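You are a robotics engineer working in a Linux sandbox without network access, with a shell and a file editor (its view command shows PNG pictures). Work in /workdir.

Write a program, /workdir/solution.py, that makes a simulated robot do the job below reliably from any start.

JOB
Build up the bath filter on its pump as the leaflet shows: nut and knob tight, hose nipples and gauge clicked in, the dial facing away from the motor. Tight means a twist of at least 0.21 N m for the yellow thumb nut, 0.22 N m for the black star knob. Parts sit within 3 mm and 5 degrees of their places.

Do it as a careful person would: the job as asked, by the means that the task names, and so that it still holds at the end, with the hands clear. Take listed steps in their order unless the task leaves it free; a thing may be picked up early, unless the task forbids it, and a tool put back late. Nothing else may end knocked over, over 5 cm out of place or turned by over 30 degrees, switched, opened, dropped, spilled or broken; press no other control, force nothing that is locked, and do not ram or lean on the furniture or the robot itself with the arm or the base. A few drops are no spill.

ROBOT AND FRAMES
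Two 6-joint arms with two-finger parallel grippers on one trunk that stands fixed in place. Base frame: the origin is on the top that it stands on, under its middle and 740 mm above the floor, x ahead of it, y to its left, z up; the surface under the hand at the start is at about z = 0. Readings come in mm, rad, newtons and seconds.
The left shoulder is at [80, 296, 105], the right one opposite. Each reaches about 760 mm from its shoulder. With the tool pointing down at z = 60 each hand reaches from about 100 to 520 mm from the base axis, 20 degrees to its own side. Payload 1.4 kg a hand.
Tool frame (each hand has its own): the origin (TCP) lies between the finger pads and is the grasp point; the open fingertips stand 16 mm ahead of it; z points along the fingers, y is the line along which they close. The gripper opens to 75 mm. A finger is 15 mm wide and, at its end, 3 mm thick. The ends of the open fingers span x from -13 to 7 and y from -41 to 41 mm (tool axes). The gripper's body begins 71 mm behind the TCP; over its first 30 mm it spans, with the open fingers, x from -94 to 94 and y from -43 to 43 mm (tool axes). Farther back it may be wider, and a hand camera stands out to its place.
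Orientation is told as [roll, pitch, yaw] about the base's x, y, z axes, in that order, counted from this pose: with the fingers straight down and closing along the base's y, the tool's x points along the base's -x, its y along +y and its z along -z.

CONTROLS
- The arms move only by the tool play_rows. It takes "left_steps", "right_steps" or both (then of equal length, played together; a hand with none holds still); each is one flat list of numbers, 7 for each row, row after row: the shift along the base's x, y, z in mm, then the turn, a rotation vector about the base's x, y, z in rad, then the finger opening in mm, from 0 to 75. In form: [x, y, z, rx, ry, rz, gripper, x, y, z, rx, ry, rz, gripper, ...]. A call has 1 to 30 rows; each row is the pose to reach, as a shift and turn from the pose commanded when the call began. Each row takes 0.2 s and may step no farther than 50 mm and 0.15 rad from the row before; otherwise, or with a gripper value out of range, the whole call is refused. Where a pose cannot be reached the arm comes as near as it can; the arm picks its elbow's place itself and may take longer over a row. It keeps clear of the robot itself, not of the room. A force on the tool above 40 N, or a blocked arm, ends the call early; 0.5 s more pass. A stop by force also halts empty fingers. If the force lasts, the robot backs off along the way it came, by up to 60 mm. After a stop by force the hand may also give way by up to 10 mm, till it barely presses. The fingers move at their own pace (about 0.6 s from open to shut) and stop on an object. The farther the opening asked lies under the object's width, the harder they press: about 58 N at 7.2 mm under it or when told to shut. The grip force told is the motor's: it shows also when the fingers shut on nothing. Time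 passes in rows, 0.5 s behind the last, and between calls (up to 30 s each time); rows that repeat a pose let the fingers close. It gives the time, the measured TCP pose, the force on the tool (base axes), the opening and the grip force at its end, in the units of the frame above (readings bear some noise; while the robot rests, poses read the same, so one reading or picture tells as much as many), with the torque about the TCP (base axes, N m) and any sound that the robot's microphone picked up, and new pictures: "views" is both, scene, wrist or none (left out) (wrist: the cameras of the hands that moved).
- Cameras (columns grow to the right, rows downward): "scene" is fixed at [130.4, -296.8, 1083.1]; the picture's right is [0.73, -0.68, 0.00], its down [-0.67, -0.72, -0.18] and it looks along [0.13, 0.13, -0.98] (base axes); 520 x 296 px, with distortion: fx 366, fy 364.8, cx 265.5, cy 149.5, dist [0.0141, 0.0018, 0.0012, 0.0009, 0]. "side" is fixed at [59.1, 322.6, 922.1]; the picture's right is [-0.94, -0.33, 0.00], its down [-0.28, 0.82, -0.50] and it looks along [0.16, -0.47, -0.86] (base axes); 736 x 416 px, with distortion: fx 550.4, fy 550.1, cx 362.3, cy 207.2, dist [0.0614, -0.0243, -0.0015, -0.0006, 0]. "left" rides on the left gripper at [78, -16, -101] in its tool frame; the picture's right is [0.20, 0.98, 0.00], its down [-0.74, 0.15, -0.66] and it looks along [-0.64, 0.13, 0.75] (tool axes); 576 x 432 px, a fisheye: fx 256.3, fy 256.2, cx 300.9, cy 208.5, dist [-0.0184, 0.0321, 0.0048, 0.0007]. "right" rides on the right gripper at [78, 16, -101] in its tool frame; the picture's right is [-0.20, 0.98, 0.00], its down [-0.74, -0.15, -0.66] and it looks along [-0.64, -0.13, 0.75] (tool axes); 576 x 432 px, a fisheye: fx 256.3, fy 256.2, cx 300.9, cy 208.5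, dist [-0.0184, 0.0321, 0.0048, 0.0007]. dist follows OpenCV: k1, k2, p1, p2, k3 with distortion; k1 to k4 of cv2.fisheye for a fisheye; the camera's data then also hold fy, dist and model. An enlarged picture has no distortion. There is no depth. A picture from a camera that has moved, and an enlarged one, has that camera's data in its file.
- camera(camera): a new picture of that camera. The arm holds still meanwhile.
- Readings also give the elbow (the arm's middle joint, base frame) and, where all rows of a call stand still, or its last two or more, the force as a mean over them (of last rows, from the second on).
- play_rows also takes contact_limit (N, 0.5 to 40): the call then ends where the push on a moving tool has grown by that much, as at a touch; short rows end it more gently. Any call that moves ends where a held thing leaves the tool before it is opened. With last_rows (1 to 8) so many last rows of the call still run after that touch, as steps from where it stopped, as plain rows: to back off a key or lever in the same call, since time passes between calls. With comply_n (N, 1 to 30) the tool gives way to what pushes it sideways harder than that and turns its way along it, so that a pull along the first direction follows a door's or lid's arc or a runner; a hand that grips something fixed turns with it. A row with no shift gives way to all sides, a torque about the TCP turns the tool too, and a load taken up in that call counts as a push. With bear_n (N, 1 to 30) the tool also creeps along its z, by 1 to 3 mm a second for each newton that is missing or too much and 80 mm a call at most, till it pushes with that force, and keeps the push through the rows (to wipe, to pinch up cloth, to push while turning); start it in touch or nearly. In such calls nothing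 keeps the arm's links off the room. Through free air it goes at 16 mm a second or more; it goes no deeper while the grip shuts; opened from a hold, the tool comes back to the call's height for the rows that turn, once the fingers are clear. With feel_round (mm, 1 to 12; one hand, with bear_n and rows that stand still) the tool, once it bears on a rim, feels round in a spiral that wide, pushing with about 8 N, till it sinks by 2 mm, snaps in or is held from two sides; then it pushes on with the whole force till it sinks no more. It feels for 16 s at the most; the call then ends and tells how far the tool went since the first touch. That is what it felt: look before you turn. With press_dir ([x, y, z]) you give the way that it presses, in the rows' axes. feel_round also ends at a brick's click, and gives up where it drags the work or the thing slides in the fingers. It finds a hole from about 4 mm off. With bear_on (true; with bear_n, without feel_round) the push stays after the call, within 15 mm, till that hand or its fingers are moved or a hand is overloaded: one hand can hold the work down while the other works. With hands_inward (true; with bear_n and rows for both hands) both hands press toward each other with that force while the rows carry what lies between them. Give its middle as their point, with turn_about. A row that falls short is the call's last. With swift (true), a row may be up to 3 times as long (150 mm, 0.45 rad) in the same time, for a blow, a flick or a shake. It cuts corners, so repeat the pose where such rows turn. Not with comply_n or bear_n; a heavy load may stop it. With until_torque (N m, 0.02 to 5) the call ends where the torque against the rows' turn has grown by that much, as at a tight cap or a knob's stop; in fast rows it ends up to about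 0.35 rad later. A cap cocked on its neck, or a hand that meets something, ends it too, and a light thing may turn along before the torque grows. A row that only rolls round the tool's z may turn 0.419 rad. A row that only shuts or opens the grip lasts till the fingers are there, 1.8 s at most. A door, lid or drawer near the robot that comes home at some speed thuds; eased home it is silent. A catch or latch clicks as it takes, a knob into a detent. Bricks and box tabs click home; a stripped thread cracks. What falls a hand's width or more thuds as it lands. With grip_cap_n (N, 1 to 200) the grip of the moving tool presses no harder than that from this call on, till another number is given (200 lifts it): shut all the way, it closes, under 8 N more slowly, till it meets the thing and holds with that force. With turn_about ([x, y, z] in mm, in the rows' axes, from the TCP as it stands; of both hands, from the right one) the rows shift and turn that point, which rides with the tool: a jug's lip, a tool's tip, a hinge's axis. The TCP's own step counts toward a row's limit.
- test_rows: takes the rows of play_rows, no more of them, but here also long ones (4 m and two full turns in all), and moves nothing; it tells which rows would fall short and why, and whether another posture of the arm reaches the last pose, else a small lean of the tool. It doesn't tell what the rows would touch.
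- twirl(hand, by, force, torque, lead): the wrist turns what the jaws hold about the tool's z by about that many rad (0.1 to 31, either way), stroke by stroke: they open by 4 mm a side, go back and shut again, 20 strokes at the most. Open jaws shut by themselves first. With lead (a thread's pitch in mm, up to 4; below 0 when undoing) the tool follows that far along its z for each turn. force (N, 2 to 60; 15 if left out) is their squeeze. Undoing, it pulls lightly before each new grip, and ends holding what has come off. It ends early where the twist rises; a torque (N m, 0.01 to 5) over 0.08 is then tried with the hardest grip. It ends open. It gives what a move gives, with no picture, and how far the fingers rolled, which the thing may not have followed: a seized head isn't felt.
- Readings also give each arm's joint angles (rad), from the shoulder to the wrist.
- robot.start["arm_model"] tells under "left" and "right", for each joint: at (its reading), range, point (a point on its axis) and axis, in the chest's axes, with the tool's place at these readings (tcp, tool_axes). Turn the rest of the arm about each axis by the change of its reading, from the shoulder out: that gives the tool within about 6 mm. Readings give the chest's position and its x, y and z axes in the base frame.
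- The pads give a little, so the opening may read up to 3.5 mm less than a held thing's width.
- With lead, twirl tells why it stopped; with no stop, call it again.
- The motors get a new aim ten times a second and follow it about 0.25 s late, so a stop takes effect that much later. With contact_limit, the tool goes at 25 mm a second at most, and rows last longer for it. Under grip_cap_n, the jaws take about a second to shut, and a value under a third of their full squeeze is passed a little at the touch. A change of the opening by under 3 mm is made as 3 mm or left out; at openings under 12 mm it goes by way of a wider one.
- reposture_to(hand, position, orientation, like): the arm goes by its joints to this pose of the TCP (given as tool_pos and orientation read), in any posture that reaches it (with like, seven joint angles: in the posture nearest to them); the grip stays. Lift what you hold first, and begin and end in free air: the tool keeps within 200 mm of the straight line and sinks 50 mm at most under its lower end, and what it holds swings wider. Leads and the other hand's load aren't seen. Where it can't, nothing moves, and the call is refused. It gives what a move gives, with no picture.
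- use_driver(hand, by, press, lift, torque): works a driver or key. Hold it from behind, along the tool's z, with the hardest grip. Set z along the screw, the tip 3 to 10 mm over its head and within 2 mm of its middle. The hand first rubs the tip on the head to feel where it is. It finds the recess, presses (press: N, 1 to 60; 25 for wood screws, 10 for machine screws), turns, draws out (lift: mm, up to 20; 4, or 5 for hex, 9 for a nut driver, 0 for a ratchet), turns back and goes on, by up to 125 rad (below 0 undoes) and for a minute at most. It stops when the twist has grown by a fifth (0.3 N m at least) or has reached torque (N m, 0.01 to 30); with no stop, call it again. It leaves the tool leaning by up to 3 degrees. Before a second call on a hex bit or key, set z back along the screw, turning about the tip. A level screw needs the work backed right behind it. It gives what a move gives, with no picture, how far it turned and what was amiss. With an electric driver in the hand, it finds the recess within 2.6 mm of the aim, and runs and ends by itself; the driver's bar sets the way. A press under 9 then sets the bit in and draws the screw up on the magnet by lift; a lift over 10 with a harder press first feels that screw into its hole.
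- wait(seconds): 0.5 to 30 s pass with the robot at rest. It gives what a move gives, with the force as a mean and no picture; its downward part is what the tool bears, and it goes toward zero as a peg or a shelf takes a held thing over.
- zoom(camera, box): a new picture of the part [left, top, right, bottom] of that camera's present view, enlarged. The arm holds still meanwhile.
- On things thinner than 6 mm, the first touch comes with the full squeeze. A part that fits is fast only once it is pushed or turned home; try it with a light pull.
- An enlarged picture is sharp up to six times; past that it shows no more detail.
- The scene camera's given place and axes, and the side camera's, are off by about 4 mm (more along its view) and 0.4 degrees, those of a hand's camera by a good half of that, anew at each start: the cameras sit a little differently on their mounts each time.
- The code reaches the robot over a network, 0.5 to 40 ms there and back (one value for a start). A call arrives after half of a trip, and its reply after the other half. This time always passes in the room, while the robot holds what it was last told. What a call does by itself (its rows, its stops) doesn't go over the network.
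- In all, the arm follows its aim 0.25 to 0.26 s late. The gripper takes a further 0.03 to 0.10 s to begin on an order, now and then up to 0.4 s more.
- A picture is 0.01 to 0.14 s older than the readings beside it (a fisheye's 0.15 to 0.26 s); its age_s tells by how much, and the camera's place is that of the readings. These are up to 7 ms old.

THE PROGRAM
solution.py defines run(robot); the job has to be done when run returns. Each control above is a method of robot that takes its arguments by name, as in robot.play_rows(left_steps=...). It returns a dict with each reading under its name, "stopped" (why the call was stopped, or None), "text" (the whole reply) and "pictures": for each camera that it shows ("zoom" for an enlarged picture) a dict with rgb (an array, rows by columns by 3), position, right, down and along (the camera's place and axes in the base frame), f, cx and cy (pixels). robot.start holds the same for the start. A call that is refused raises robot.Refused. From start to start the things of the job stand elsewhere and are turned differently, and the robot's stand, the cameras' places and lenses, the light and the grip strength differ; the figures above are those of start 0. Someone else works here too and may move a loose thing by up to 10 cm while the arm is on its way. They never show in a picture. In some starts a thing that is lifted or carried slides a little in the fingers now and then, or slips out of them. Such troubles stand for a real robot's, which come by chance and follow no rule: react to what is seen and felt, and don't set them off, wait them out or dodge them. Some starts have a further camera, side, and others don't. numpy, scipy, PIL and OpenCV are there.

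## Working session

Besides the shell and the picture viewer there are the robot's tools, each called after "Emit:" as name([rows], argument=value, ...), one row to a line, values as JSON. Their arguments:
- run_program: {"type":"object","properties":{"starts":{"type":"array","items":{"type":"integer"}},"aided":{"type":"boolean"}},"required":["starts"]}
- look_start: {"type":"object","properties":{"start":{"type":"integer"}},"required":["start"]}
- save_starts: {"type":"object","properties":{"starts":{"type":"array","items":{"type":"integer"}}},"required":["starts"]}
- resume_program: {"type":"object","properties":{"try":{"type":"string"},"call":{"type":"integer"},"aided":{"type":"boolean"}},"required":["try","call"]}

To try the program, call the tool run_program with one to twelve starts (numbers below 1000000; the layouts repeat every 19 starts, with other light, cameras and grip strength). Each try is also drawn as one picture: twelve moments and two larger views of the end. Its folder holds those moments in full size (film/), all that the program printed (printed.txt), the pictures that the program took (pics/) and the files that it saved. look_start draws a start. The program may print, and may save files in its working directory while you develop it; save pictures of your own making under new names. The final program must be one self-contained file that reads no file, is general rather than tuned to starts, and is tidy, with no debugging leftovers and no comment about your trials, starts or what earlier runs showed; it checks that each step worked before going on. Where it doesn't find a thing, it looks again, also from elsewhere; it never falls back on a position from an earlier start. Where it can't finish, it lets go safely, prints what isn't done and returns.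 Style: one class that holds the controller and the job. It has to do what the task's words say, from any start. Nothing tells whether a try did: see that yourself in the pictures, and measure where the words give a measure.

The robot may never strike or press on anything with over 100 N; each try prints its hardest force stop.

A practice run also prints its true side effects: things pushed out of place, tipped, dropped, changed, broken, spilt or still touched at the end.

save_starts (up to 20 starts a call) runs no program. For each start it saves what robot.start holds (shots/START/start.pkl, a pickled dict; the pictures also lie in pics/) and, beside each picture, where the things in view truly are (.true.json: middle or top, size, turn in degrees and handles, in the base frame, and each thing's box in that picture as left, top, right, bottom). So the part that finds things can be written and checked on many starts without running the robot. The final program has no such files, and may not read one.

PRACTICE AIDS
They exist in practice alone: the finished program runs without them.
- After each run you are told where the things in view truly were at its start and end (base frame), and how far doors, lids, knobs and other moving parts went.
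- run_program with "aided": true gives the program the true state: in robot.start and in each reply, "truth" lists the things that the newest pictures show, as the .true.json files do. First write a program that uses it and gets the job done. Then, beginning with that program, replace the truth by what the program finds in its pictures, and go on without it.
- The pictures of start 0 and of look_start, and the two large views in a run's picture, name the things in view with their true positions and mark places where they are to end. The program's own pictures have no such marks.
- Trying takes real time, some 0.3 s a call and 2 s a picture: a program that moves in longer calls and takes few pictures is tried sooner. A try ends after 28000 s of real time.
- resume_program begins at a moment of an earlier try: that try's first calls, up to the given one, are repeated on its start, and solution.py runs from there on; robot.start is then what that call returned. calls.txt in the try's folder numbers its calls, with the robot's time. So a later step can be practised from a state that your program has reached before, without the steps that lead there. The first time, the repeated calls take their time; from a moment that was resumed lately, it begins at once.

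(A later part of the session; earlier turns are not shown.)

```bash
cd /workdir; cat dev/p1_math.py dev/p2_vision.py
```

```text
"""Builds up the bath filter on its pump, as the leaflet shows.

Lengths are in mm and angles in rad. A pose is a 4 x 4 matrix in the base frame.
"""
from types import SimpleNamespace

import cv2
import numpy as np
from scipy import ndimage
from scipy.sparse.csgraph import dijkstra
from scipy.spatial.transform import Rotation

DEG = np.pi / 180
UP = np.array([0.0, 0.0, 1.0])
HANDS = ("left", "right")
PLAN_STEP = 1.5


# Poses

def rotation(vector):
    return Rotation.from_rotvec(vector).as_matrix()


def rotvec(matrix):
    return Rotation.from_matrix(matrix).as_rotvec()


def pose(place=(0, 0, 0), axes=np.eye(3)):
    result = np.eye(4)
    result[:3, :3], result[:3, 3] = axes, place
    return result


def flat_pose(x, y, z, yaw):
    return pose((x, y, z), rotation(UP * yaw))


def invert(frame):
    return pose(-frame[:3, :3].T @ frame[:3, 3], frame[:3, :3].T)


def carry(frame, points):
    return np.asarray(points, float) @ frame[:3, :3].T + frame[:3, 3]


def nudged(frame, step):
    """The frame shifted by step[:3] and turned about its own origin by step[3:]."""
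    return pose(frame[:3, 3] + step[:3], rotation(step[3:]) @ frame[:3, :3])


def shifted(frame, shift):
    return pose(frame[:3, 3] + shift, frame[:3, :3])


def swung(frame, about, turn):
    """The frame turned by a rotation vector about a point."""
    spin = rotation(turn)
    return pose(about + spin @ (frame[:3, 3] - about), spin @ frame[:3, :3])


def step_between(start, end):
    return np.r_[end[:3, 3] - start[:3, 3], rotvec(end[:3, :3] @ start[:3, :3].T)]


def size(step):
    return np.linalg.norm(step[:3]) + 40 * np.linalg.norm(step[3:])


def lever(arm):
    """Maps a small step of a body to the step of its point that lies `arm` away."""
    result = np.eye(6)
    result[:3, 3:] = np.cross(np.eye(3), arm).T
    return result


def both(axes):
    return np.kron(np.eye(2), axes)


def unit(vector):
    return vector / (np.linalg.norm(vector, axis=-1, keepdims=True) + 1e-12)


def bearing(vector):
    return np.arctan2(vector[1], vector[0])


def heading(yaw):
    return np.array([np.cos(yaw), np.sin(yaw), 0.0])


def wrapped(angle, period=2 * np.pi):
    return (angle + period / 2) % period - period / 2


def tool_yaw(tool):
    return bearing(tool[:3, 1]) - np.pi / 2


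def tool_axes(yaw, lean):
    """Fingers closing level, leaning from straight down toward the heading `yaw`."""
    return rotation(UP * yaw) @ rotation([0, -lean, 0]) @ np.diag([-1.0, 1.0, -1.0])


# The arm: swing, shoulder, elbow, wrist pitch, wrist yaw and roll

SHOULDER = (20.0, 105.0)
UPPER_ARM = 264.0
FOREARM = (245.0, 60.0)
WRIST_LINK = 74.05
WRIST_TO_TCP = np.array([44.07, 0.0, 166.3])
LEVEL_TOOL = np.array([[0.0, 0, 1], [0, 1, 0], [-1, 0, 0]])
JOINT_RANGE = np.array([[-2.58, 2.58], [-1.535, 2.05], [0.04, 3.05], [-1.535, 1.535],
                        [-1.535, 1.535], [-2.055, 2.055]])


def forward(base, joints):
    """The tool's pose, and a point on each joint's axis with that axis, for an arm that stands at `base`."""
    swing, shoulder, elbow, pitch, yaw, roll = joints
    out, side = heading(swing), heading(swing + np.pi / 2)
    slope = shoulder + elbow - np.pi / 2
    points = [0 * UP, SHOULDER[0] * out + SHOULDER[1] * UP]
    points.append(points[1] + UPPER_ARM * (np.sin(shoulder) * out + np.cos(shoulder) * UP))
    points.append(points[2] + FOREARM[0] * (np.cos(slope) * out - np.sin(slope) * UP)
                  + FOREARM[1] * (np.sin(slope) * out + np.cos(slope) * UP))
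    ahead = np.cos(slope + pitch) * out - np.sin(slope + pitch) * UP
    above = np.sin(slope + pitch) * out + np.cos(slope + pitch) * UP
    wrist = points[3] + WRIST_LINK * ahead
    along = np.cos(yaw) * ahead - np.sin(yaw) * side
    across = np.sin(yaw) * ahead + np.cos(yaw) * side
    axes = np.array([np.sin(roll) * across - np.cos(roll) * above,
                     np.cos(roll) * across + np.sin(roll) * above, along]).T
    return (base @ pose(wrist + axes @ WRIST_TO_TCP, axes), carry(base, points + [wrist, wrist]),
            np.array([UP, side, side, side, -above, along]) @ base[:3, :3].T)


def inverse(base, tool, nearest=False):
    """The joint angles for a pose of the tool. Beyond the arm's length: None, or those that come nearest."""
    tool = invert(base) @ tool
    wrist = tool[:3, 3] - tool[:3, :3] @ WRIST_TO_TCP
    swing = bearing(wrist)
    out, side = heading(swing), heading(swing + np.pi / 2)
    along = tool[:3, 2]
    dip = np.arctan2(-along[2], along @ out)
    yaw = -np.arcsin(np.clip(along @ side, -1, 1))
    above = np.sin(dip) * out + np.cos(dip) * UP
    roll = np.arctan2(tool[:3, 1] @ above, -tool[:3, 0] @ above)
    reach = wrist @ out - SHOULDER[0] - WRIST_LINK * np.cos(dip)
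    rise = wrist[2] - SHOULDER[1] + WRIST_LINK * np.sin(dip)
    forearm = np.hypot(*FOREARM)
    cosine = (reach ** 2 + rise ** 2 - UPPER_ARM ** 2 - forearm ** 2) / (2 * UPPER_ARM * forearm)
    if abs(cosine) > 0.995 and not nearest:
        return None
    cosine = np.clip(cosine, -1, 1)
    bend = np.arccos(cosine)
    shoulder = np.arctan2(reach, rise) - np.arctan2(forearm * np.sin(bend), UPPER_ARM + forearm * cosine)
    elbow = bend + np.arctan2(FOREARM[1], FOREARM[0])
    return np.array([swing, shoulder, elbow, dip - (shoulder + elbow - np.pi / 2), yaw, roll])


def joint_room(joints):
    """How far the joints stay from their limits; below 0 where the pose is out of reach."""
    if joints is None:
        return -1.0
    return min((joints - JOINT_RANGE[:, 0]).min(), (JOINT_RANGE[:, 1] - joints).min())


def joint_errors(joints):
    """Maps an arm's unknowns (six zero errors, three gives under weight) to joint errors."""
    tool, points, axes = forward(np.eye(4), joints)
    centres = np.array([points[1:3].mean(0), points[2:4].mean(0), points[4], points[4] + 70 * tool[:3, 2]])
    weights = np.array([15.0, 10.0, 8.0, 7.0])
    result = np.c_[np.eye(6), np.zeros((6, 3))]
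    for k in range(3):
        arms = np.cross(centres[k:] - points[k + 1], -UP) @ axes[k + 1]
        result[k + 1, 6 + k] = weights[k:] @ arms / 1000
    return result


def jacobian(base, joints, point):
    _, points, axes = forward(base, joints)
    return np.vstack([np.cross(axes, point - points).T, axes.T])


# Cameras

def camera_pose(picture):
    u, _, vt = np.linalg.svd(np.array([picture["right"], picture["down"], picture["along"]], float).T)
    return pose(picture["position"], u @ vt)


def project(lens, camera, points):
    """Pixels of points in the base frame; points behind the camera land far outside."""
    x, y, z = carry(invert(camera), np.atleast_2d(points)).T
    if lens.get("model") == "fisheye":
        radius = np.hypot(x, y) + 1e-9
        angle = np.arctan2(radius, z)
        gain = angle * np.polyval(np.r_[lens["dist"][::-1], 1], np.minimum(angle, 1.4) ** 2) / radius
        x, y = x * gain, y * gain
    else:
        x, y = np.clip([x, y] / np.maximum(z, 1.0), -8, 8)
        if lens.get("model") == "radial":
            k1, k2, p1, p2, k3 = lens["dist"]
            r2 = np.minimum(x * x + y * y, 1.5)
            gain = 1 + k1 * r2 + k2 * r2 ** 2 + k3 * r2 ** 3
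            x, y = (x * gain + 2 * p1 * x * y + p2 * (r2 + 2 * x * x),
                    y * gain + 2 * p2 * x * y + p1 * (r2 + 2 * y * y))
    return np.c_[lens["f"] * x + lens["cx"], lens.get("fy", lens["f"]) * y + lens["cy"]]


def sample(image, pixels):
    pixels = np.asarray(pixels, np.float32)
    if not pixels.size:
        return np.zeros(pixels.shape[:-1] + image.shape[2:], image.dtype)
    grid = pixels if pixels.ndim == 3 else pixels[None]
    values = cv2.remap(image, grid[..., 0], grid[..., 1], cv2.INTER_LINEAR, borderMode=cv2.BORDER_REPLICATE)
    return values if pixels.ndim == 3 else values[0]


def within(image, pixels, margin=2):
    limit = np.array(image.shape[1::-1]) - 1 - margin
    return ((pixels >= margin) & (pixels <= limit)).all(-1)


def tones(rgb, blur=1.0):
    """Log brightness and two log colour ratios: edges in them hardly depend on the light."""
    r, g, b = np.log(cv2.GaussianBlur(rgb.astype(np.float32), (0, 0), blur) + 20).transpose(2, 0, 1)
    return np.dstack([(r + g + b) / 3, 1.2 * (r - b), 1.2 * (g - (r + b) / 2)])


# Shapes. A piece is a turned profile of (height, radius), with a bore or rings of the same form, or with lobes.

def piece(profile, frame=np.eye(4), bore=(), rings=(), lobes=0, depth=0.0, clear=False):
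    return SimpleNamespace(profile=np.array(profile, float), frame=frame, bore=np.array(bore, float),
                           rings=[*bore, *rings], lobes=lobes, depth=depth, clear=clear)


def bevelled(low, high, radius, bevel):
    return [(low, radius - bevel), (low + abs(bevel), radius), (high - abs(bevel), radius), (high, radius - bevel)]


def ring(centre, radius, count, lobes=0, depth=0.0):
    """Points of a level ring with their tangents."""
    angle = (np.arange(count) + 0.5) * 2 * np.pi / count
    curve = [(radius + depth * np.cos(lobes * a))[:, None] * np.c_[np.cos(a), np.sin(a), 0 * a]
             for a in (angle, angle + 1e-3)]
    return np.c_[curve[0] + centre, unit(curve[1] - curve[0])]


def line(start, end, count):
    start, end = np.array(start, float), np.array(end, float)
    share = (np.arange(count)[:, None] + 0.5) / count
    return np.c_[start + share * (end - start), np.tile(unit(end - start), (count, 1))]


def moved_edges(frame, edges):
    return np.c_[carry(frame, edges[:, :3]), edges[:, 3:] @ frame[:3, :3].T]


def inside(pieces, points):
    result = np.zeros(points.shape[:-1], bool)
    for part in pieces:
        if not part.clear:
            x, y, z = np.moveaxis(carry(invert(part.frame), points), -1, 0)
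            wall = np.interp(z, *part.profile.T) + part.depth * np.cos(part.lobes * np.arctan2(y, x))
            radius = np.hypot(x, y)
            hole = np.interp(z, *part.bore.T) + 0.05 if len(part.bore) else -1
            result |= ((z > part.profile[0, 0] + 0.05) & (z < part.profile[-1, 0] - 0.05)
                       & (radius < wall - 0.05) & (radius > hole))
    return result


def outline(pieces, eye):
    """The edges of a shape that are seen from `eye`, all in the shape's frame."""
    edges = []
    for part in pieces:
        own = []
        seen_from = carry(invert(part.frame), eye)
        for height, radius in part.profile:
            own.append(ring(UP * height, radius, int(16 + 2 * radius), part.lobes, part.depth))
        own += [ring(UP * height, radius, int(16 + 2 * radius)) for height, radius in part.rings]
        for (low, r0), (high, r1) in zip(part.profile[:-1], part.profile[1:]):
            if high - low > 2.5 and not part.lobes:
                taper = (r1 - r0) / (high - low)
                cosine = (r0 + taper * (seen_from[2] - low)) / (np.hypot(*seen_from[:2]) + 1e-9)
                if abs(cosine) < 0.95:
                    for sign in (-1, 1):
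                        out = heading(bearing(seen_from) + sign * np.arccos(cosine))
                        own.append(line(r0 * out + low * UP, r1 * out + high * UP, int(2 + (high - low) / 2)))
        edges.append(moved_edges(part.frame, np.vstack(own)))
    edges = np.vstack(edges)
    sight = unit(eye - edges[:, :3])
    rays = edges[:, None, :3] + sight[:, None] * np.geomspace(0.4, 70, 26)[:, None]
    return edges[~inside(pieces, rays).any(1)]


def hull_points(pieces):
    """Points that span each piece."""
    return [carry(part.frame, np.vstack([ring(UP * height, radius + part.depth, 16)[:, :3]
                                         for height, radius in part.profile])) for part in pieces]


# Fitting a shape to the edges in a picture

def cover(view, solids, margin=1.5):
    """Marks as hidden what the convex solids (points in the base frame) cover in the view."""
    for points in solids:
        depth = carry(invert(view.camera), points)[:, 2]
        if depth.max() < 5:
            continue
        pixels = project(view.lens, view.camera, points[depth >= 5])
        hull = cv2.convexHull(np.round(pixels).astype(np.int32))
        cv2.fillConvexPoly(view.hidden, hull, 1)
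        width = 2 * margin * view.lens["f"] / max(np.median(depth), 60)
        cv2.polylines(view.hidden, [hull], True, 1, int(width + 2))


def seen_edges(view, shape, frame):
    """A shape's visible edge points: in the base frame, as pixels, and their normals there."""
    edges = moved_edges(frame, shape(carry(invert(frame), view.camera[:3, 3])))
    pixels = project(view.lens, view.camera, edges[:, :3])
    along = unit(project(view.lens, view.camera, edges[:, :3] + 0.05 * edges[:, 3:]) - pixels)
    keep = within(view.hidden, pixels, 4) & (sample(view.hidden, pixels) == 0)
    if view.screens:
        keep &= ~blocked(view.screens, view.camera[:3, 3], edges[:, :3])
    return edges[keep, :3], pixels[keep], np.c_[along[:, 1], -along[:, 0]][keep]


def nearest_edges(view, pixels, normals, reach):
    """How far along each normal the best edge lies, and how distinct it is (0 to 1)."""
    steps = np.arange(-reach - 2, reach + 2.01, max(0.5, reach / 14))
    along = np.c_[-normals[:, 1], normals[:, 0]]
    scan = pixels[:, None] + steps[:, None] * normals[:, None]
    profile = sum(sample(view.tones, scan + side * along[:, None]) for side in (-2, 0, 2)) / 3
    slope = np.linalg.norm(np.gradient(profile, steps, axis=1), axis=2)
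    peak = (slope >= np.roll(slope, 1, 1)) & (slope >= np.roll(slope, -1, 1))
    worth = peak * np.minimum(slope, 0.03 + 0.3 * slope) * np.exp(-0.5 * (steps / (0.7 * reach + 0.5)) ** 2)
    best = worth[:, 1:-1].argmax(1) + 1
    before, top, after = (slope[np.arange(len(best)), best + k] for k in (-1, 0, 1))
    fine = np.clip(0.5 * (before - after) / np.minimum(before - 2 * top + after, -1e-9), -1, 1)
    return steps[best] + fine * (steps[1] - steps[0]), np.clip(top / view.grain - 1, 0, 2) / 2


def best_shift(view, pixels, normals, reach):
    """The shift in pixels at which most of the edge points fall on edges that run their way."""
    stride = max(1.0, reach / 24)
    if stride not in view.slopes:
        smooth = cv2.GaussianBlur(view.tones, (0, 0), 0.7 * stride)
        dy, dx = np.gradient(smooth, axis=(0, 1))
        view.slopes[stride] = np.dstack([(dx * dx).sum(2), (dx * dy).sum(2), (dy * dy).sum(2)]) * (1 + stride ** 2 / 2)
    span = np.arange(-reach, reach + 0.01, stride)
    shifts = np.stack(np.meshgrid(span, span), -1).reshape(-1, 2)
    pick = np.linspace(0, len(pixels) - 1, min(len(pixels), 140)).astype(int)
    xx, xy, yy = np.moveaxis(sample(view.slopes[stride], shifts[:, None] + pixels[pick]), -1, 0)
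    nx, ny = normals[pick].T
    across = xx * nx * nx + 2 * xy * nx * ny + yy * ny * ny
    worth = np.maximum(2 * across - xx - yy, 0)
    worth = (worth / (worth + 0.03 ** 2)).mean(1) * (1 - 0.1 * (shifts ** 2).sum(1) / reach ** 2)
    return shifts[worth.argmax()]


def fit(view, shape, guess, spread, search=0.0, reach=2.5, start=np.zeros(6)):
    """Fits a shape's pose to a view, from a guess with a 6 x 6 covariance.

    It first slides the outline by up to `search` mm and then follows edges within `reach` mm.
    """
    scale = view.lens["f"] / np.linalg.norm(guess[:3, 3] - view.camera[:3, 3])
    prior = np.linalg.inv(spread)
    result = SimpleNamespace(pose=nudged(guess, start), step=start, spread=spread, support=0.0, count=0, surprise=0.0)
    ranges = np.maximum(np.geomspace(reach, 0.4, 6) * scale, 1.5)
    for turn, span in enumerate(np.r_[[2.0] * bool(search), ranges]):
        points, pixels, normals = seen_edges(view, shape, result.pose)
        if len(points) < 15:
            result.support = 0.0
            return result
        if search and turn == 0:
            offset = normals @ best_shift(view, pixels, normals, np.ceil(search * scale))
            distinct = np.ones(len(points))
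        else:
            offset, distinct = nearest_edges(view, pixels, normals, span)
        target = (pixels * normals).sum(1) + offset
        local = carry(invert(result.pose), points)
        noise = max(0.4, 0.08 * scale) * np.sqrt(max(len(points) / 40, 1))
        for again in range(3):
            points = carry(result.pose, local)
            miss = (project(view.lens, view.camera, points) * normals).sum(1) - target
            pull = np.stack([(project(view.lens, view.camera, points + 0.01 * axis) * normals).sum(1)
                             - target - miss for axis in np.eye(3)], 1) / 0.01
            slopes = np.c_[pull, np.cross(points - result.pose[:3, 3], pull)]
            width = np.inf if search and turn == 0 else max(span / (2 + again), 0.6)
            weight = distinct / (1 + (miss / width) ** 2) ** 2 / noise ** 2
            if search and turn == 0:
                weight = weight / 25
            information = slopes.T @ (weight[:, None] * slopes) + prior
            result.step = result.step - np.linalg.solve(information, slopes.T @ (weight * miss) + prior @ result.step)
            result.pose = nudged(guess, result.step)
    result.spread = np.linalg.inv(information)
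    result.count = len(points)
    result.support = float(np.mean(distinct * (np.abs(miss) < max(0.9, 0.25 * scale))))
    result.surprise = float(np.sqrt(result.step @ prior @ result.step))
    return result


def merit(found):
    return found.support - 0.002 * found.surprise ** 2


def best_fit(view, shape, guess, spread, search, enough, tries, reach=2.5):
    """Fits from the guess, and then from poses that lie in its line of sight, till a fit has enough support."""
    centre = carry(guess, shape(carry(invert(guess), view.camera[:3, 3]))[:, :3].mean(0))
    across = np.linalg.svd((centre - view.camera[:3, 3])[None])[2][1:] @ lever(centre - guess[:3, 3])[:3]
    starts = np.random.default_rng(0).normal(0, 1.5, (tries // 2, 6)) @ np.linalg.cholesky(spread).T
    starts -= starts @ across.T @ np.linalg.solve(across @ spread @ across.T, across @ spread)
    best = fit(view, shape, guess, spread, search, reach)
    for start in np.stack([starts, -starts], 1).reshape(-1, 6):
        if best.support < enough:
            best = max(best, fit(view, shape, guess, spread, search, reach, start), key=merit)
    return best


def make_view(picture, camera):
    shades = tones(picture["rgb"])
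    grain = np.median(np.linalg.norm(np.diff(shades, axis=1), axis=2))
    return SimpleNamespace(lens=picture, camera=camera, tones=shades, grain=float(np.clip(grain, 0.004, 0.012)),
                           hidden=np.zeros(shades.shape[:2], np.uint8), screens=(), slopes={})


def plan_view(shots, low, high):
    """Joins pictures (with their camera poses) from one place into a view straight down on a piece of the bench."""
    eye = shots[0][1][:3, 3]
    camera = pose(eye, np.diag([1.0, -1.0, -1.0]))
    x, y = np.meshgrid(np.arange(low[0], high[0], PLAN_STEP), np.arange(high[1], low[1], -PLAN_STEP))
    rgb, hidden = np.zeros(x.shape + (3,), np.uint8), np.ones(x.shape, np.uint8)
    for picture, place in shots:
        pixels = project(picture, place, np.c_[x.ravel(), y.ravel(), np.zeros(x.size)]).reshape(x.shape + (2,))
        shown = within(picture["rgb"], pixels, 0)
        rgb[shown], hidden[shown] = sample(picture["rgb"], pixels)[shown], 0
    view = make_view({"rgb": rgb, "f": eye[2] / PLAN_STEP, "cx": (eye[0] - low[0]) / PLAN_STEP,
                      "cy": (high[1] - eye[1]) / PLAN_STEP}, camera)
    view.hidden = cv2.dilate(hidden, np.ones((5, 5), np.uint8))
    return view


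def unproject(view, pixel, height):
    """The point at that height which a pixel of a plan view shows."""
    lens, eye = view.lens, view.camera[:3, 3]
    return eye + np.array([pixel[0] - lens["cx"], lens["cy"] - pixel[1], -lens["f"]]) * (eye[2] - height) / lens["f"]


def peaks(score, least, apart, most=40):
    """The pixels at which a score is highest within its surroundings, the best first."""
    rows, columns = np.nonzero((score >= ndimage.maximum_filter(score, 2 * int(apart) + 1)) & (score > least))
    return np.c_[columns, rows][np.argsort(-score[rows, columns])[:most]]
```

```bash
cd /workdir; cat dev/p3_shapes.py dev/p4_kinds.py
```

```text
# The parts stand upright as they are fitted, with the foot at the origin.

DIAL = 46.3
PLUG_LENGTH = 15.1
PLUG = piece([(0, 3.75), (1.6, 5.0), (PLUG_LENGTH, 5.0)])
SHAPES = {
    "disc": [piece(bevelled(0, 8.05, 23, 0.55), bore=bevelled(0, 8.05, 6.47, -0.85))],
    "nut": [piece(bevelled(0, 13.9, 15.8, 0.55), bore=bevelled(0, 13.9, 6.35, -0.85))],
    "sleeve": [piece([(0, 29.6), (80, 29.6)], bore=[(0, 27), (80, 27)], clear=True)],
    "lid": [piece([(0, 23), (6, 26)]), piece([(5.95, 29.5), (13, 29.5), (14, 28.45)], bore=[(14, 5.05)])],
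    "knob": [piece([(0, 8.9), (17.3, 8.9)]), piece([(17.3, 16.93), (27, 16.93), (28.2, 16.05)], lobes=6, depth=1.47)],
    "nipple": [PLUG, piece([(PLUG_LENGTH, 9.5), (29.2, 9.5)]), piece([(29.2, 4.85), (33.45, 4.85)]),
               piece([(33.45, 6.22), (40.5, 4.8)]), piece([(40.5, 6.22), (47.5, 4.8)]),
               piece([(47.5, 6.22), (54, 4.86)], rings=[(54, 3.48)])],
    "gauge": [PLUG, piece([(PLUG_LENGTH, 7.5), (27.7, 7.5)]),
              piece([(-9.9, 20), (9.9, 20)], pose(DIAL * UP, rotation([0, np.pi / 2, 0])), rings=[(9.9, 18)])],
}


def edges_of(kind):
    return lambda eye: outline(SHAPES[kind], eye)


# The pump's frame has its origin under the rod, x toward the motor and y toward the two rings.

DECK = 50.0
ROD_TOP = 152.5
PORTS = {"red nipple": (21, 60), "blue nipple": (-21, 60), "gauge": (0, -61.9)}
DECK_CORNERS = [(-42.9, -85.8, DECK), (42.9, -85.8, DECK), (42.9, 82, DECK), (-42.9, 82, DECK)]
DECK_EDGES = np.vstack([ring((*port, DECK), 5.07, 20) for port in PORTS.values()]
                       + [ring((side, 60, DECK + 0.15), 12.8, 40) for side in (-21, 21)]
                       + [line(DECK_CORNERS[k - 1], DECK_CORNERS[k], 30) for k in range(4)])


# The hand, in its tool frame

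def finger_corners(side, opening):
    """The tip, the outer near edge, the inner near edge's end and the inner far edge."""
    corners = np.array([(7, -0.1, 16), (7, 2.85, 16), (7, 7.65, -10.9), (7, 19.85, -40), (7, 2.6, -40),
                        (-4.8, -0.1, 16), (-36.1, 1.15, -20)])
    return (corners + (0, opening / 2, 0)) * (1, side, 1)


def finger_edges(opening):
    spans = ((0, 1, 3), (1, 2, 20), (2, 3, 14), (5, 0, 8), (5, 6, 20))
    return np.vstack([line(*finger_corners(side, opening)[[a, b]], count)
                      for side in (-1, 1) for a, b, count in spans])


def hand_hulls(opening):
    """Convex solids that together hide what the hand hides."""
    hulls = [np.array([(x, y, z) for x in (-94, 8) for y in (-60, 0, 60) for z in (-58, -90)])]
    for side in (-1, 1):
        corners = finger_corners(side, opening)
        base = (np.array([(7, 2, -60), (7, 26, -60), (-94, 2, -56), (-94, 20, -56)]) + (0, opening / 2, 0))
        hulls += [corners[[0, 1, 2, 4, 5, 6]], np.vstack([corners[[2, 3, 4, 6]], base * (1, side, 1)])]
    return hulls


def hand_probes(opening, camera):
    """Balls (x, y, z, radius) that fill the hand. The fingertips may come nearer to things."""
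    probes = []
    for z, far, thick, radius in ((16, -4.8, 2.9, -5), (8, -12, 4.3, -5), (0, -19, 5.7, -4.5), (-10, -27, 7.5, -4.5),
                                  (-22, -38, 12, -4), (-36, -55, 18, -3.5), (-52, -92, 23, -2)):
        for x in np.linspace(far, 7, int(2 + (7 - far) / 11)):
            probes += [(x, side * (opening / 2 + y), z, radius) for side in (-1, 1) for y in (0, thick)]
    probes += [(x, y, -73, 7) for x in np.linspace(-86, 0, 9) for y in np.linspace(-36, 36, 7)]
    probes += [(-44, 0, -115, 32), (-44, 0, -170, 38), (*(camera + (7, 0, -8)), 18)]
    probes += [(*point, 9) for point in np.linspace((-10, 0, -123), camera + (0, 0, -12), 7)]
    return np.array(probes, float)


def link_probes(points):
    """Balls that fill the upper arm, the forearm and the wrist, from the joints' points."""
    spans = ((1, 2, 6, 48), (2, 3, 6, 45), (3, 4, 2, 42))
    return np.vstack([np.c_[np.linspace(points[a], points[b], count + 1)[1:], np.full(count, radius)]
                      for a, b, count, radius in spans])


def shape_probes(kind):
    points = np.vstack(hull_points(SHAPES[kind]))
    return np.c_[points, np.full(len(points), -6.0)]


# Solids that the arms keep clear of: boxes whose upright edges may be rounded

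def block(frame, low, high, rounding=0.0):
    low, high = np.array(low, float), np.array(high, float)
    return invert(frame @ pose((low + high) / 2)), (high - low) / 2, rounding


def post(frame, radius, low, high):
    return block(frame, (-radius, -radius, low), (radius, radius, high), radius)


def shape_solids(kind, frame, margin=0.0):
    pieces = SHAPES[kind][:2] + [piece([(29, 6), (54, 6)])] if kind == "nipple" else SHAPES[kind]
    return [post(frame @ part.frame, part.profile[:, 1].max() + part.depth + margin,
                 part.profile[0, 0] - margin, part.profile[-1, 0] + margin) for part in pieces]


def solid_corners(solid):
    frame, half, rounding = solid
    rim = ring(UP * 0, rounding, 16)[:, :3]
    return carry(invert(frame), np.vstack([(rim + np.sign(rim + 1e-9 * ring(UP * 0, 1, 16)[:, :3]) * (half - rounding))
                                           * (1, 1, 0) + UP * side * half for side in (-1, 1)]))


def packed(solids):
    return tuple(np.array(column) for column in zip(*solids))


def gaps(solids, probes):
    """The least gap between the balls and each of the packed solids."""
    frames, halves, roundings = solids
    local = np.abs(frames[:, :3, :3] @ probes[:, :3].T + frames[:, :3, 3:]) - halves[..., None]
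    x, y, z = local[:, 0] + roundings[:, None], local[:, 1] + roundings[:, None], local[:, 2]
    side = np.hypot(np.maximum(x, 0), np.maximum(y, 0)) + np.minimum(np.maximum(x, y), 0) - roundings[:, None]
    gap = np.hypot(np.maximum(side, 0), np.maximum(z, 0)) + np.minimum(np.maximum(side, z), 0)
    return (gap - probes[:, 3]).min(1)


def blocked(solids, eye, points):
    """Which of the points the packed solids hide from the eye."""
    frames, halves, roundings = solids
    start = (frames[:, :3, :3] @ eye + frames[:, :3, 3])[..., None]
    way = frames[:, :3, :3] @ (points - eye).T + 1e-9
    depth = np.abs(halves[..., None] / way)
    enter, leave = np.maximum((-start / way - depth).max(1), 0), np.minimum((-start / way + depth).min(1), 1)
    nearest = np.clip(-(start * way)[:, :2].sum(1) / (way[:, :2] ** 2).sum(1), enter, leave)
    radius = np.hypot(*(halves[:, :2].T - roundings)) + roundings
    return ((enter < leave) & (np.linalg.norm((start + nearest[:, None] * way)[:, :2], axis=1) < radius[:, None])).any(0)


def screens(solids):
    """Solids as they hide things: a little wider than they are, and a little lower than what stands on them."""
    return packed([(frame, half + (1, 1, -1), rounding + (rounding > 0)) for frame, half, rounding in solids])


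def pump_solids(pump):
    motor = pump @ pose((0, 0, 30), rotation([0, np.pi / 2, 0]))
    return [block(pump, (-43, -86, -9), (43, 82, DECK)), post(motor, 29.5, 43, 120),
            block(pump, (-12, -104, -9), (12, 100, 8)), post(pump, 26, 0, 56),
            post(pump, 6, 0, 121), post(pump, 4, 0, ROD_TOP)]


BENCH = [(-380, -600, 0), (400, -600, 0), (400, 640, 0), (-380, 640, 0)]


def bench_solids(pump):
    """The bench, the walls behind and beside it and what stands at the next work place."""
    return [block(np.eye(4), (-2000, -2000, -500), (2000, 2000, 0)),
            block(pump, (400, -2000, -500), (900, 2000, 2000)), block(pump, (-2000, 638, -500), (2000, 900, 2000)),
            block(pump, (-90, -385, -9), (80, -325, 26)), block(pump, (-90, -900, -9), (95, -465, 45)),
            block(pump, (160, -1000, -9), (400, -500, 275))]


def stand_solids(feet, mast=260):
    solids = [post(np.eye(4), 54, -9, 110), post(np.eye(4), 30, 0, mast)]
    for foot in feet.values():
        solids += [block(pose(foot), (-37, -102, -9), (37, 102, 10)), post(pose(foot), 55, 0, 150)]
    return solids


def leaflet_solids(frame):
    """Its frame stands on the middle of the sheet's lower edge, with x pointing behind the sheet."""
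    return [block(frame @ pose(axes=rotation([0, LEAFLET_LEAN, 0])), (-2, -213, -20), (40, 213, 310)),
            block(frame, (150, -213, -9), (195, 213, 268))]


LEAFLET_LEAN = 29 * DEG


# By kind of part. Height is counted as it lies on the bench, and so is where the fingertips hold it.

FITTINGS = ("nipple", "gauge")
MIDDLE = {"disc": 4, "nut": 7, "sleeve": 40, "lid": 7, "knob": 20, "nipple": 27, "gauge": 33.4}
SIZE = {"disc": 26, "nut": 19, "sleeve": 52, "lid": 33, "knob": 25, "nipple": 29, "gauge": 38}
HEIGHT = {"disc": 8, "nut": 14, "sleeve": 80, "lid": 14, "knob": 29, "nipple": 19, "gauge": 20}
HOLD = {"disc": 1.2, "nut": 3, "sleeve": 45, "lid": 5.5, "knob": 14, "nipple": 1.8, "gauge": 2.5}
HIGH_HOLD = {"disc": 2.5, "nut": 7, "sleeve": 62, "lid": 7, "knob": 20}
BREADTH = {"disc": 46, "nut": 31, "sleeve": 59, "lid": 59, "knob": 34}
SQUEEZE = {"disc": 25, "nut": 25, "sleeve": 20, "lid": 25, "knob": 25, "nipple": 40, "gauge": 40}
# The share of its edges that a sound fit finds in a picture; with less than FAIR times that, a thing isn't there
SUPPORT = {"disc": 0.75, "nut": 0.68, "sleeve": 0.5, "lid": 0.8, "knob": 0.7, "nipple": 0.6, "gauge": 0.64, "pump": 0.88}
FAIR = 0.7
PITCH = {"nut": 1.55, "knob": 1.25}
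# How far over its seat a part is let go, and how far over it some stand before they are screwed or pushed home
LOOSE = {"disc": 1.5, "nut": 9.7, "sleeve": 0.5, "lid": 1.5, "knob": 7.6, "nipple": 6, "gauge": 6}
STANDING = {"nut": 8.2, "knob": 6.1, "nipple": 1.5, "gauge": 1.5}
OPEN = 75.0
TURNS = np.arange(0, 360, 10) * DEG
FINE_TURNS = np.arange(0, 360, 4) * DEG
SPOTS = np.array([(x, y, 0) for x in range(-140, 760, 30) for y in range(-750, 751, 30)], float)


def resting(kind, x, y, yaw=0.0):
    """The pose of a part on the bench. A fitting lies with its plug toward the heading `yaw`."""
    if kind in FITTINGS:
        lying = pose(axes=rotation(UP * np.pi) @ rotation([0, np.pi / 2, 0])) @ pose(-UP * MIDDLE[kind])
        return flat_pose(x, y, HEIGHT[kind] / 2, yaw) @ lying
    return flat_pose(x, y, 0, yaw)


def middle(part):
    return carry(part.pose, UP * MIDDLE[part.kind])


def apart(part, other):
    return np.linalg.norm((middle(part) - middle(other))[:2])


def overlap(part, other):
    return apart(part, other) < 0.42 * (SIZE[part.kind] + SIZE[other.kind])


def landmarks(kind):
    """A few points of a part that a camera should see."""
    return np.outer((20, 30, 42, 54), UP) if kind in FITTINGS else ring(UP * HEIGHT[kind], BREADTH[kind] / 2, 4)[:, :3]


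def levelled(part):
    """The pose of a part on the bench without the tilt that a fit leaves, and a round one unturned."""
    frame = resting(part.kind, 0, 0, bearing(-part.pose[:3, 2]) if part.kind in FITTINGS else 0)
    return shifted(frame, middle(part) - carry(frame, UP * MIDDLE[part.kind]))


def holding(frame, grip, turn, rise=0.0):
    """The tool's pose that holds a part over a place, turned about the vertical."""
    return shifted(swung(frame @ invert(grip), frame[:3, 3], UP * turn), UP * rise)


def entry(step):
    """How far over its seat a part is just clear of the rod or of its port."""
    return (DECK + 6.5 if step.kind in FITTINGS else ROD_TOP + 4) - step.seat[2]


def hover(kind):
    """How far over its grasp the hand stops to look at a part."""
    return HEIGHT[kind] - HOLD[kind] + 25


def pinch(point, tips, yaw, lean):
    """The tool's pose that grips across a vertical line through the point, with the fingertips at a height."""
    axes = tool_axes(yaw, lean)
    lowest = max(7 * np.sin(lean), -4.8 * np.sin(lean)) + 16 * np.cos(lean)
    return pose(np.r_[(point - axes @ (1 + 4 * lean, 0, 16))[:2], tips + lowest], axes)


def touching(point, axes):
    """The tool's pose with the lowest corner of its shut fingers at a point."""
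    corners = np.vstack([finger_corners(side, 0) for side in (-1, 1)]) @ axes.T
    return pose(point - corners[corners[:, 2].argmin()], axes)


def grasp(kind, lean, width, at=0.0, turn=0, tilt=0, tips=None, spare=12):
    """A way to hold a part that rests on the bench: `grip` is the part's pose in the tool's frame.

    The fingers close on the part's axis `at` that far from its foot. Angles are in degrees.
    """
    frame, gape = resting(kind, 0, 0), min(width + spare, OPEN)
    point, roll = carry(frame, UP * at), heading(turn * DEG) * tilt * DEG
    tool = swung(pinch(point, tips or HOLD[kind], turn * DEG, lean * DEG), point, roll)
    lowest = min(carry(tool, finger_corners(side, gape))[:, 2].min() for side in (-1, 1))
    tool = shifted(tool, rotation(roll) @ UP * max(1.2 - lowest, 0) / np.cos(tilt * DEG))
    return SimpleNamespace(grip=invert(tool) @ frame, at=at, width=width, gape=gape, lean=lean)


# Grasps in which a part can be fitted, plain ones to carry it across the bench, and some for tight or far places

FITTING_LEANS = {"disc": (15, 23, 31), "nut": (15, 23, 31), "sleeve": (30, 38), "lid": (18, 26, 34),
                 "knob": (20, 28, 36)}
TO_FIT = {kind: [grasp(kind, lean, BREADTH[kind]) for lean in leans] for kind, leans in FITTING_LEANS.items()}
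TO_FIT["nipple"] = [grasp("nipple", lean, 11, 41) for lean in (32, 40)]
TO_FIT["gauge"] = [grasp("gauge", lean, 40, DIAL) for lean in (30, 38)]

PLAIN_LEANS = (-15, 0, 15, 30, 38, 45)
TO_CARRY = {kind: [grasp(kind, lean, width) for lean in PLAIN_LEANS] for kind, width in BREADTH.items()}
TO_CARRY["nipple"] = [grasp("nipple", lean, 19, 22.4, turn) for lean in PLAIN_LEANS for turn in (0, 180)]
TO_CARRY["gauge"] = [grasp("gauge", lean, 40, DIAL, turn) for lean in PLAIN_LEANS
                     for turn in (0, -22, 22, 180, 158, 202)]

ALL_LEANS = (-30, -20, -10, 0, 10, 20, 30, 38, 45)
TO_FREE = {kind: [grasp(kind, lean, width, tips=HIGH_HOLD[kind], spare=7)
                  for lean in ALL_LEANS + (51, 57) * (kind in ("sleeve", "knob"))]
           for kind, width in BREADTH.items()}
TO_FREE["nipple"] = [grasp("nipple", lean, width, at, turn, tilt, spare=8)
                     for width, at, turn, low, high in ((19, 22.4, 0, -30, 45), (19, 22.4, 180, -30, 45),
                                                        (11, 44, 0, 10, 45), (11, 44, 180, -30, 20),
                                                        (10, 6, 0, -30, 10), (10, 6, 180, 30, 45))
                     for lean in ALL_LEANS if low <= lean <= high
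                     for tilt in ((0, -12, 12) if width > 15 else (0, -15, 15, -28, 28))]
TO_FREE["gauge"] = [grasp("gauge", lean, 40, DIAL, side * turn, 0, tips, 8) for lean in ALL_LEANS + (49, 53)
                    for turn, tips in ((9, 11), (27, 11), (42, 11), (53, 13), (62, 13), (131, 13), (150, 11), (170, 11))
                    for side in (-1, 1) if lean > 30 or turn not in (53, 62)]
TO_FREE["gauge"] += [grasp("gauge", lean, 10, 9, turn, tilt, spare=9)
                     for turn, low, high in ((0, -30, 30), (180, 10, 45))
                     for lean in ALL_LEANS if low <= lean <= high for tilt in (0, -20, 20)]
for fitting, length in (("nipple", 54), ("gauge", DIAL + 20)):
    TO_FREE[fitting] += [grasp(fitting, lean, length, length / 2, turn + more, 0, 6, 9)
                         for lean in (-20, 0, 20, 38, 45, 49) for turn in (90, 270) for more in (0, -10, 10)]

# To drag a flat part that no hand can take: how far ahead of its middle it is pressed or how far behind it raked,
# and the tool's axes for each. Only the pads drag by friction; rolled, the hand can lean farther out.

DRAG_AT = {"disc": (14, 31), "nut": (10, 24), "lid": (18, 38), "gauge": (3, 29)}
PRESSING = np.array([tool_axes(turn * DEG, lean * DEG) for turn in (0, -20, 20, -45, 45, -90, 90)
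                     for lean in (-15, 0, 15, 30)])
RAKING = np.array([tool_axes(turn * DEG, lean * DEG) @ rotation(UP * roll * DEG)
                   for turn in (0, -10, 10, -20, 20, -32, 32, -45, 45)
                   for lean in (55, 60, 65) for roll in (-90, -60, -45, 45, 60, 90)])

# To screw, turn or push a part that stands in its place: its width there, the fingertips' height, the lean,
# and the tool's yaws from the way the part faces where not any will do. A gauge is taken by its faces or its rim.

TO_TURN = {"nut": [(31, 3, lean, None) for lean in (15, 23, 31)],
           "knob": [(34, 14, lean, None) for lean in (15, 22, 30)],
           "nipple": [(11, 40, lean, None) for lean in (10, 0, 20, 30)],
           "gauge": [(width, tips, lean, yaws) for width, tips, yaws in ((20, 53, (90, 270)), (40, 43, (0, 180)))
                     for lean in (10, 0, -10, 20, 30)]}


def leaflet_step(name, kind, tint, *seat, matt=False):
    return SimpleNamespace(name=name, kind=kind, tint=tint, seat=np.array(seat, float), matt=matt)


# The leaflet's steps, each with the place of the part's foot in the pump's frame

STEPS = [leaflet_step("first blue grid", "disc", "blue", 0, 0, 56),
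         leaflet_step("white disc", "disc", "light", 0, 0, 64, matt=True),
         leaflet_step("second blue grid", "disc", "blue", 0, 0, 72),
         leaflet_step("carbon disc", "disc", "dark", 0, 0, 80),
         leaflet_step("third blue grid", "disc", "blue", 0, 0, 88),
         leaflet_step("steel plate", "disc", "light", 0, 0, 96),
         leaflet_step("thumb nut", "nut", "yellow", 0, 0, 104),
         leaflet_step("sleeve", "sleeve", "clear", 0, 0, DECK),
         leaflet_step("lid", "lid", "light", 0, 0, 124),
         leaflet_step("star knob", "knob", "dark", 0, 0, 138),
         leaflet_step("gauge", "gauge", "dark", *PORTS["gauge"], DECK - PLUG_LENGTH),
         leaflet_step("blue nipple", "nipple", "blue", *PORTS["blue nipple"], DECK - PLUG_LENGTH),
         leaflet_step("red nipple", "nipple", "red", *PORTS["red nipple"], DECK - PLUG_LENGTH)]
```

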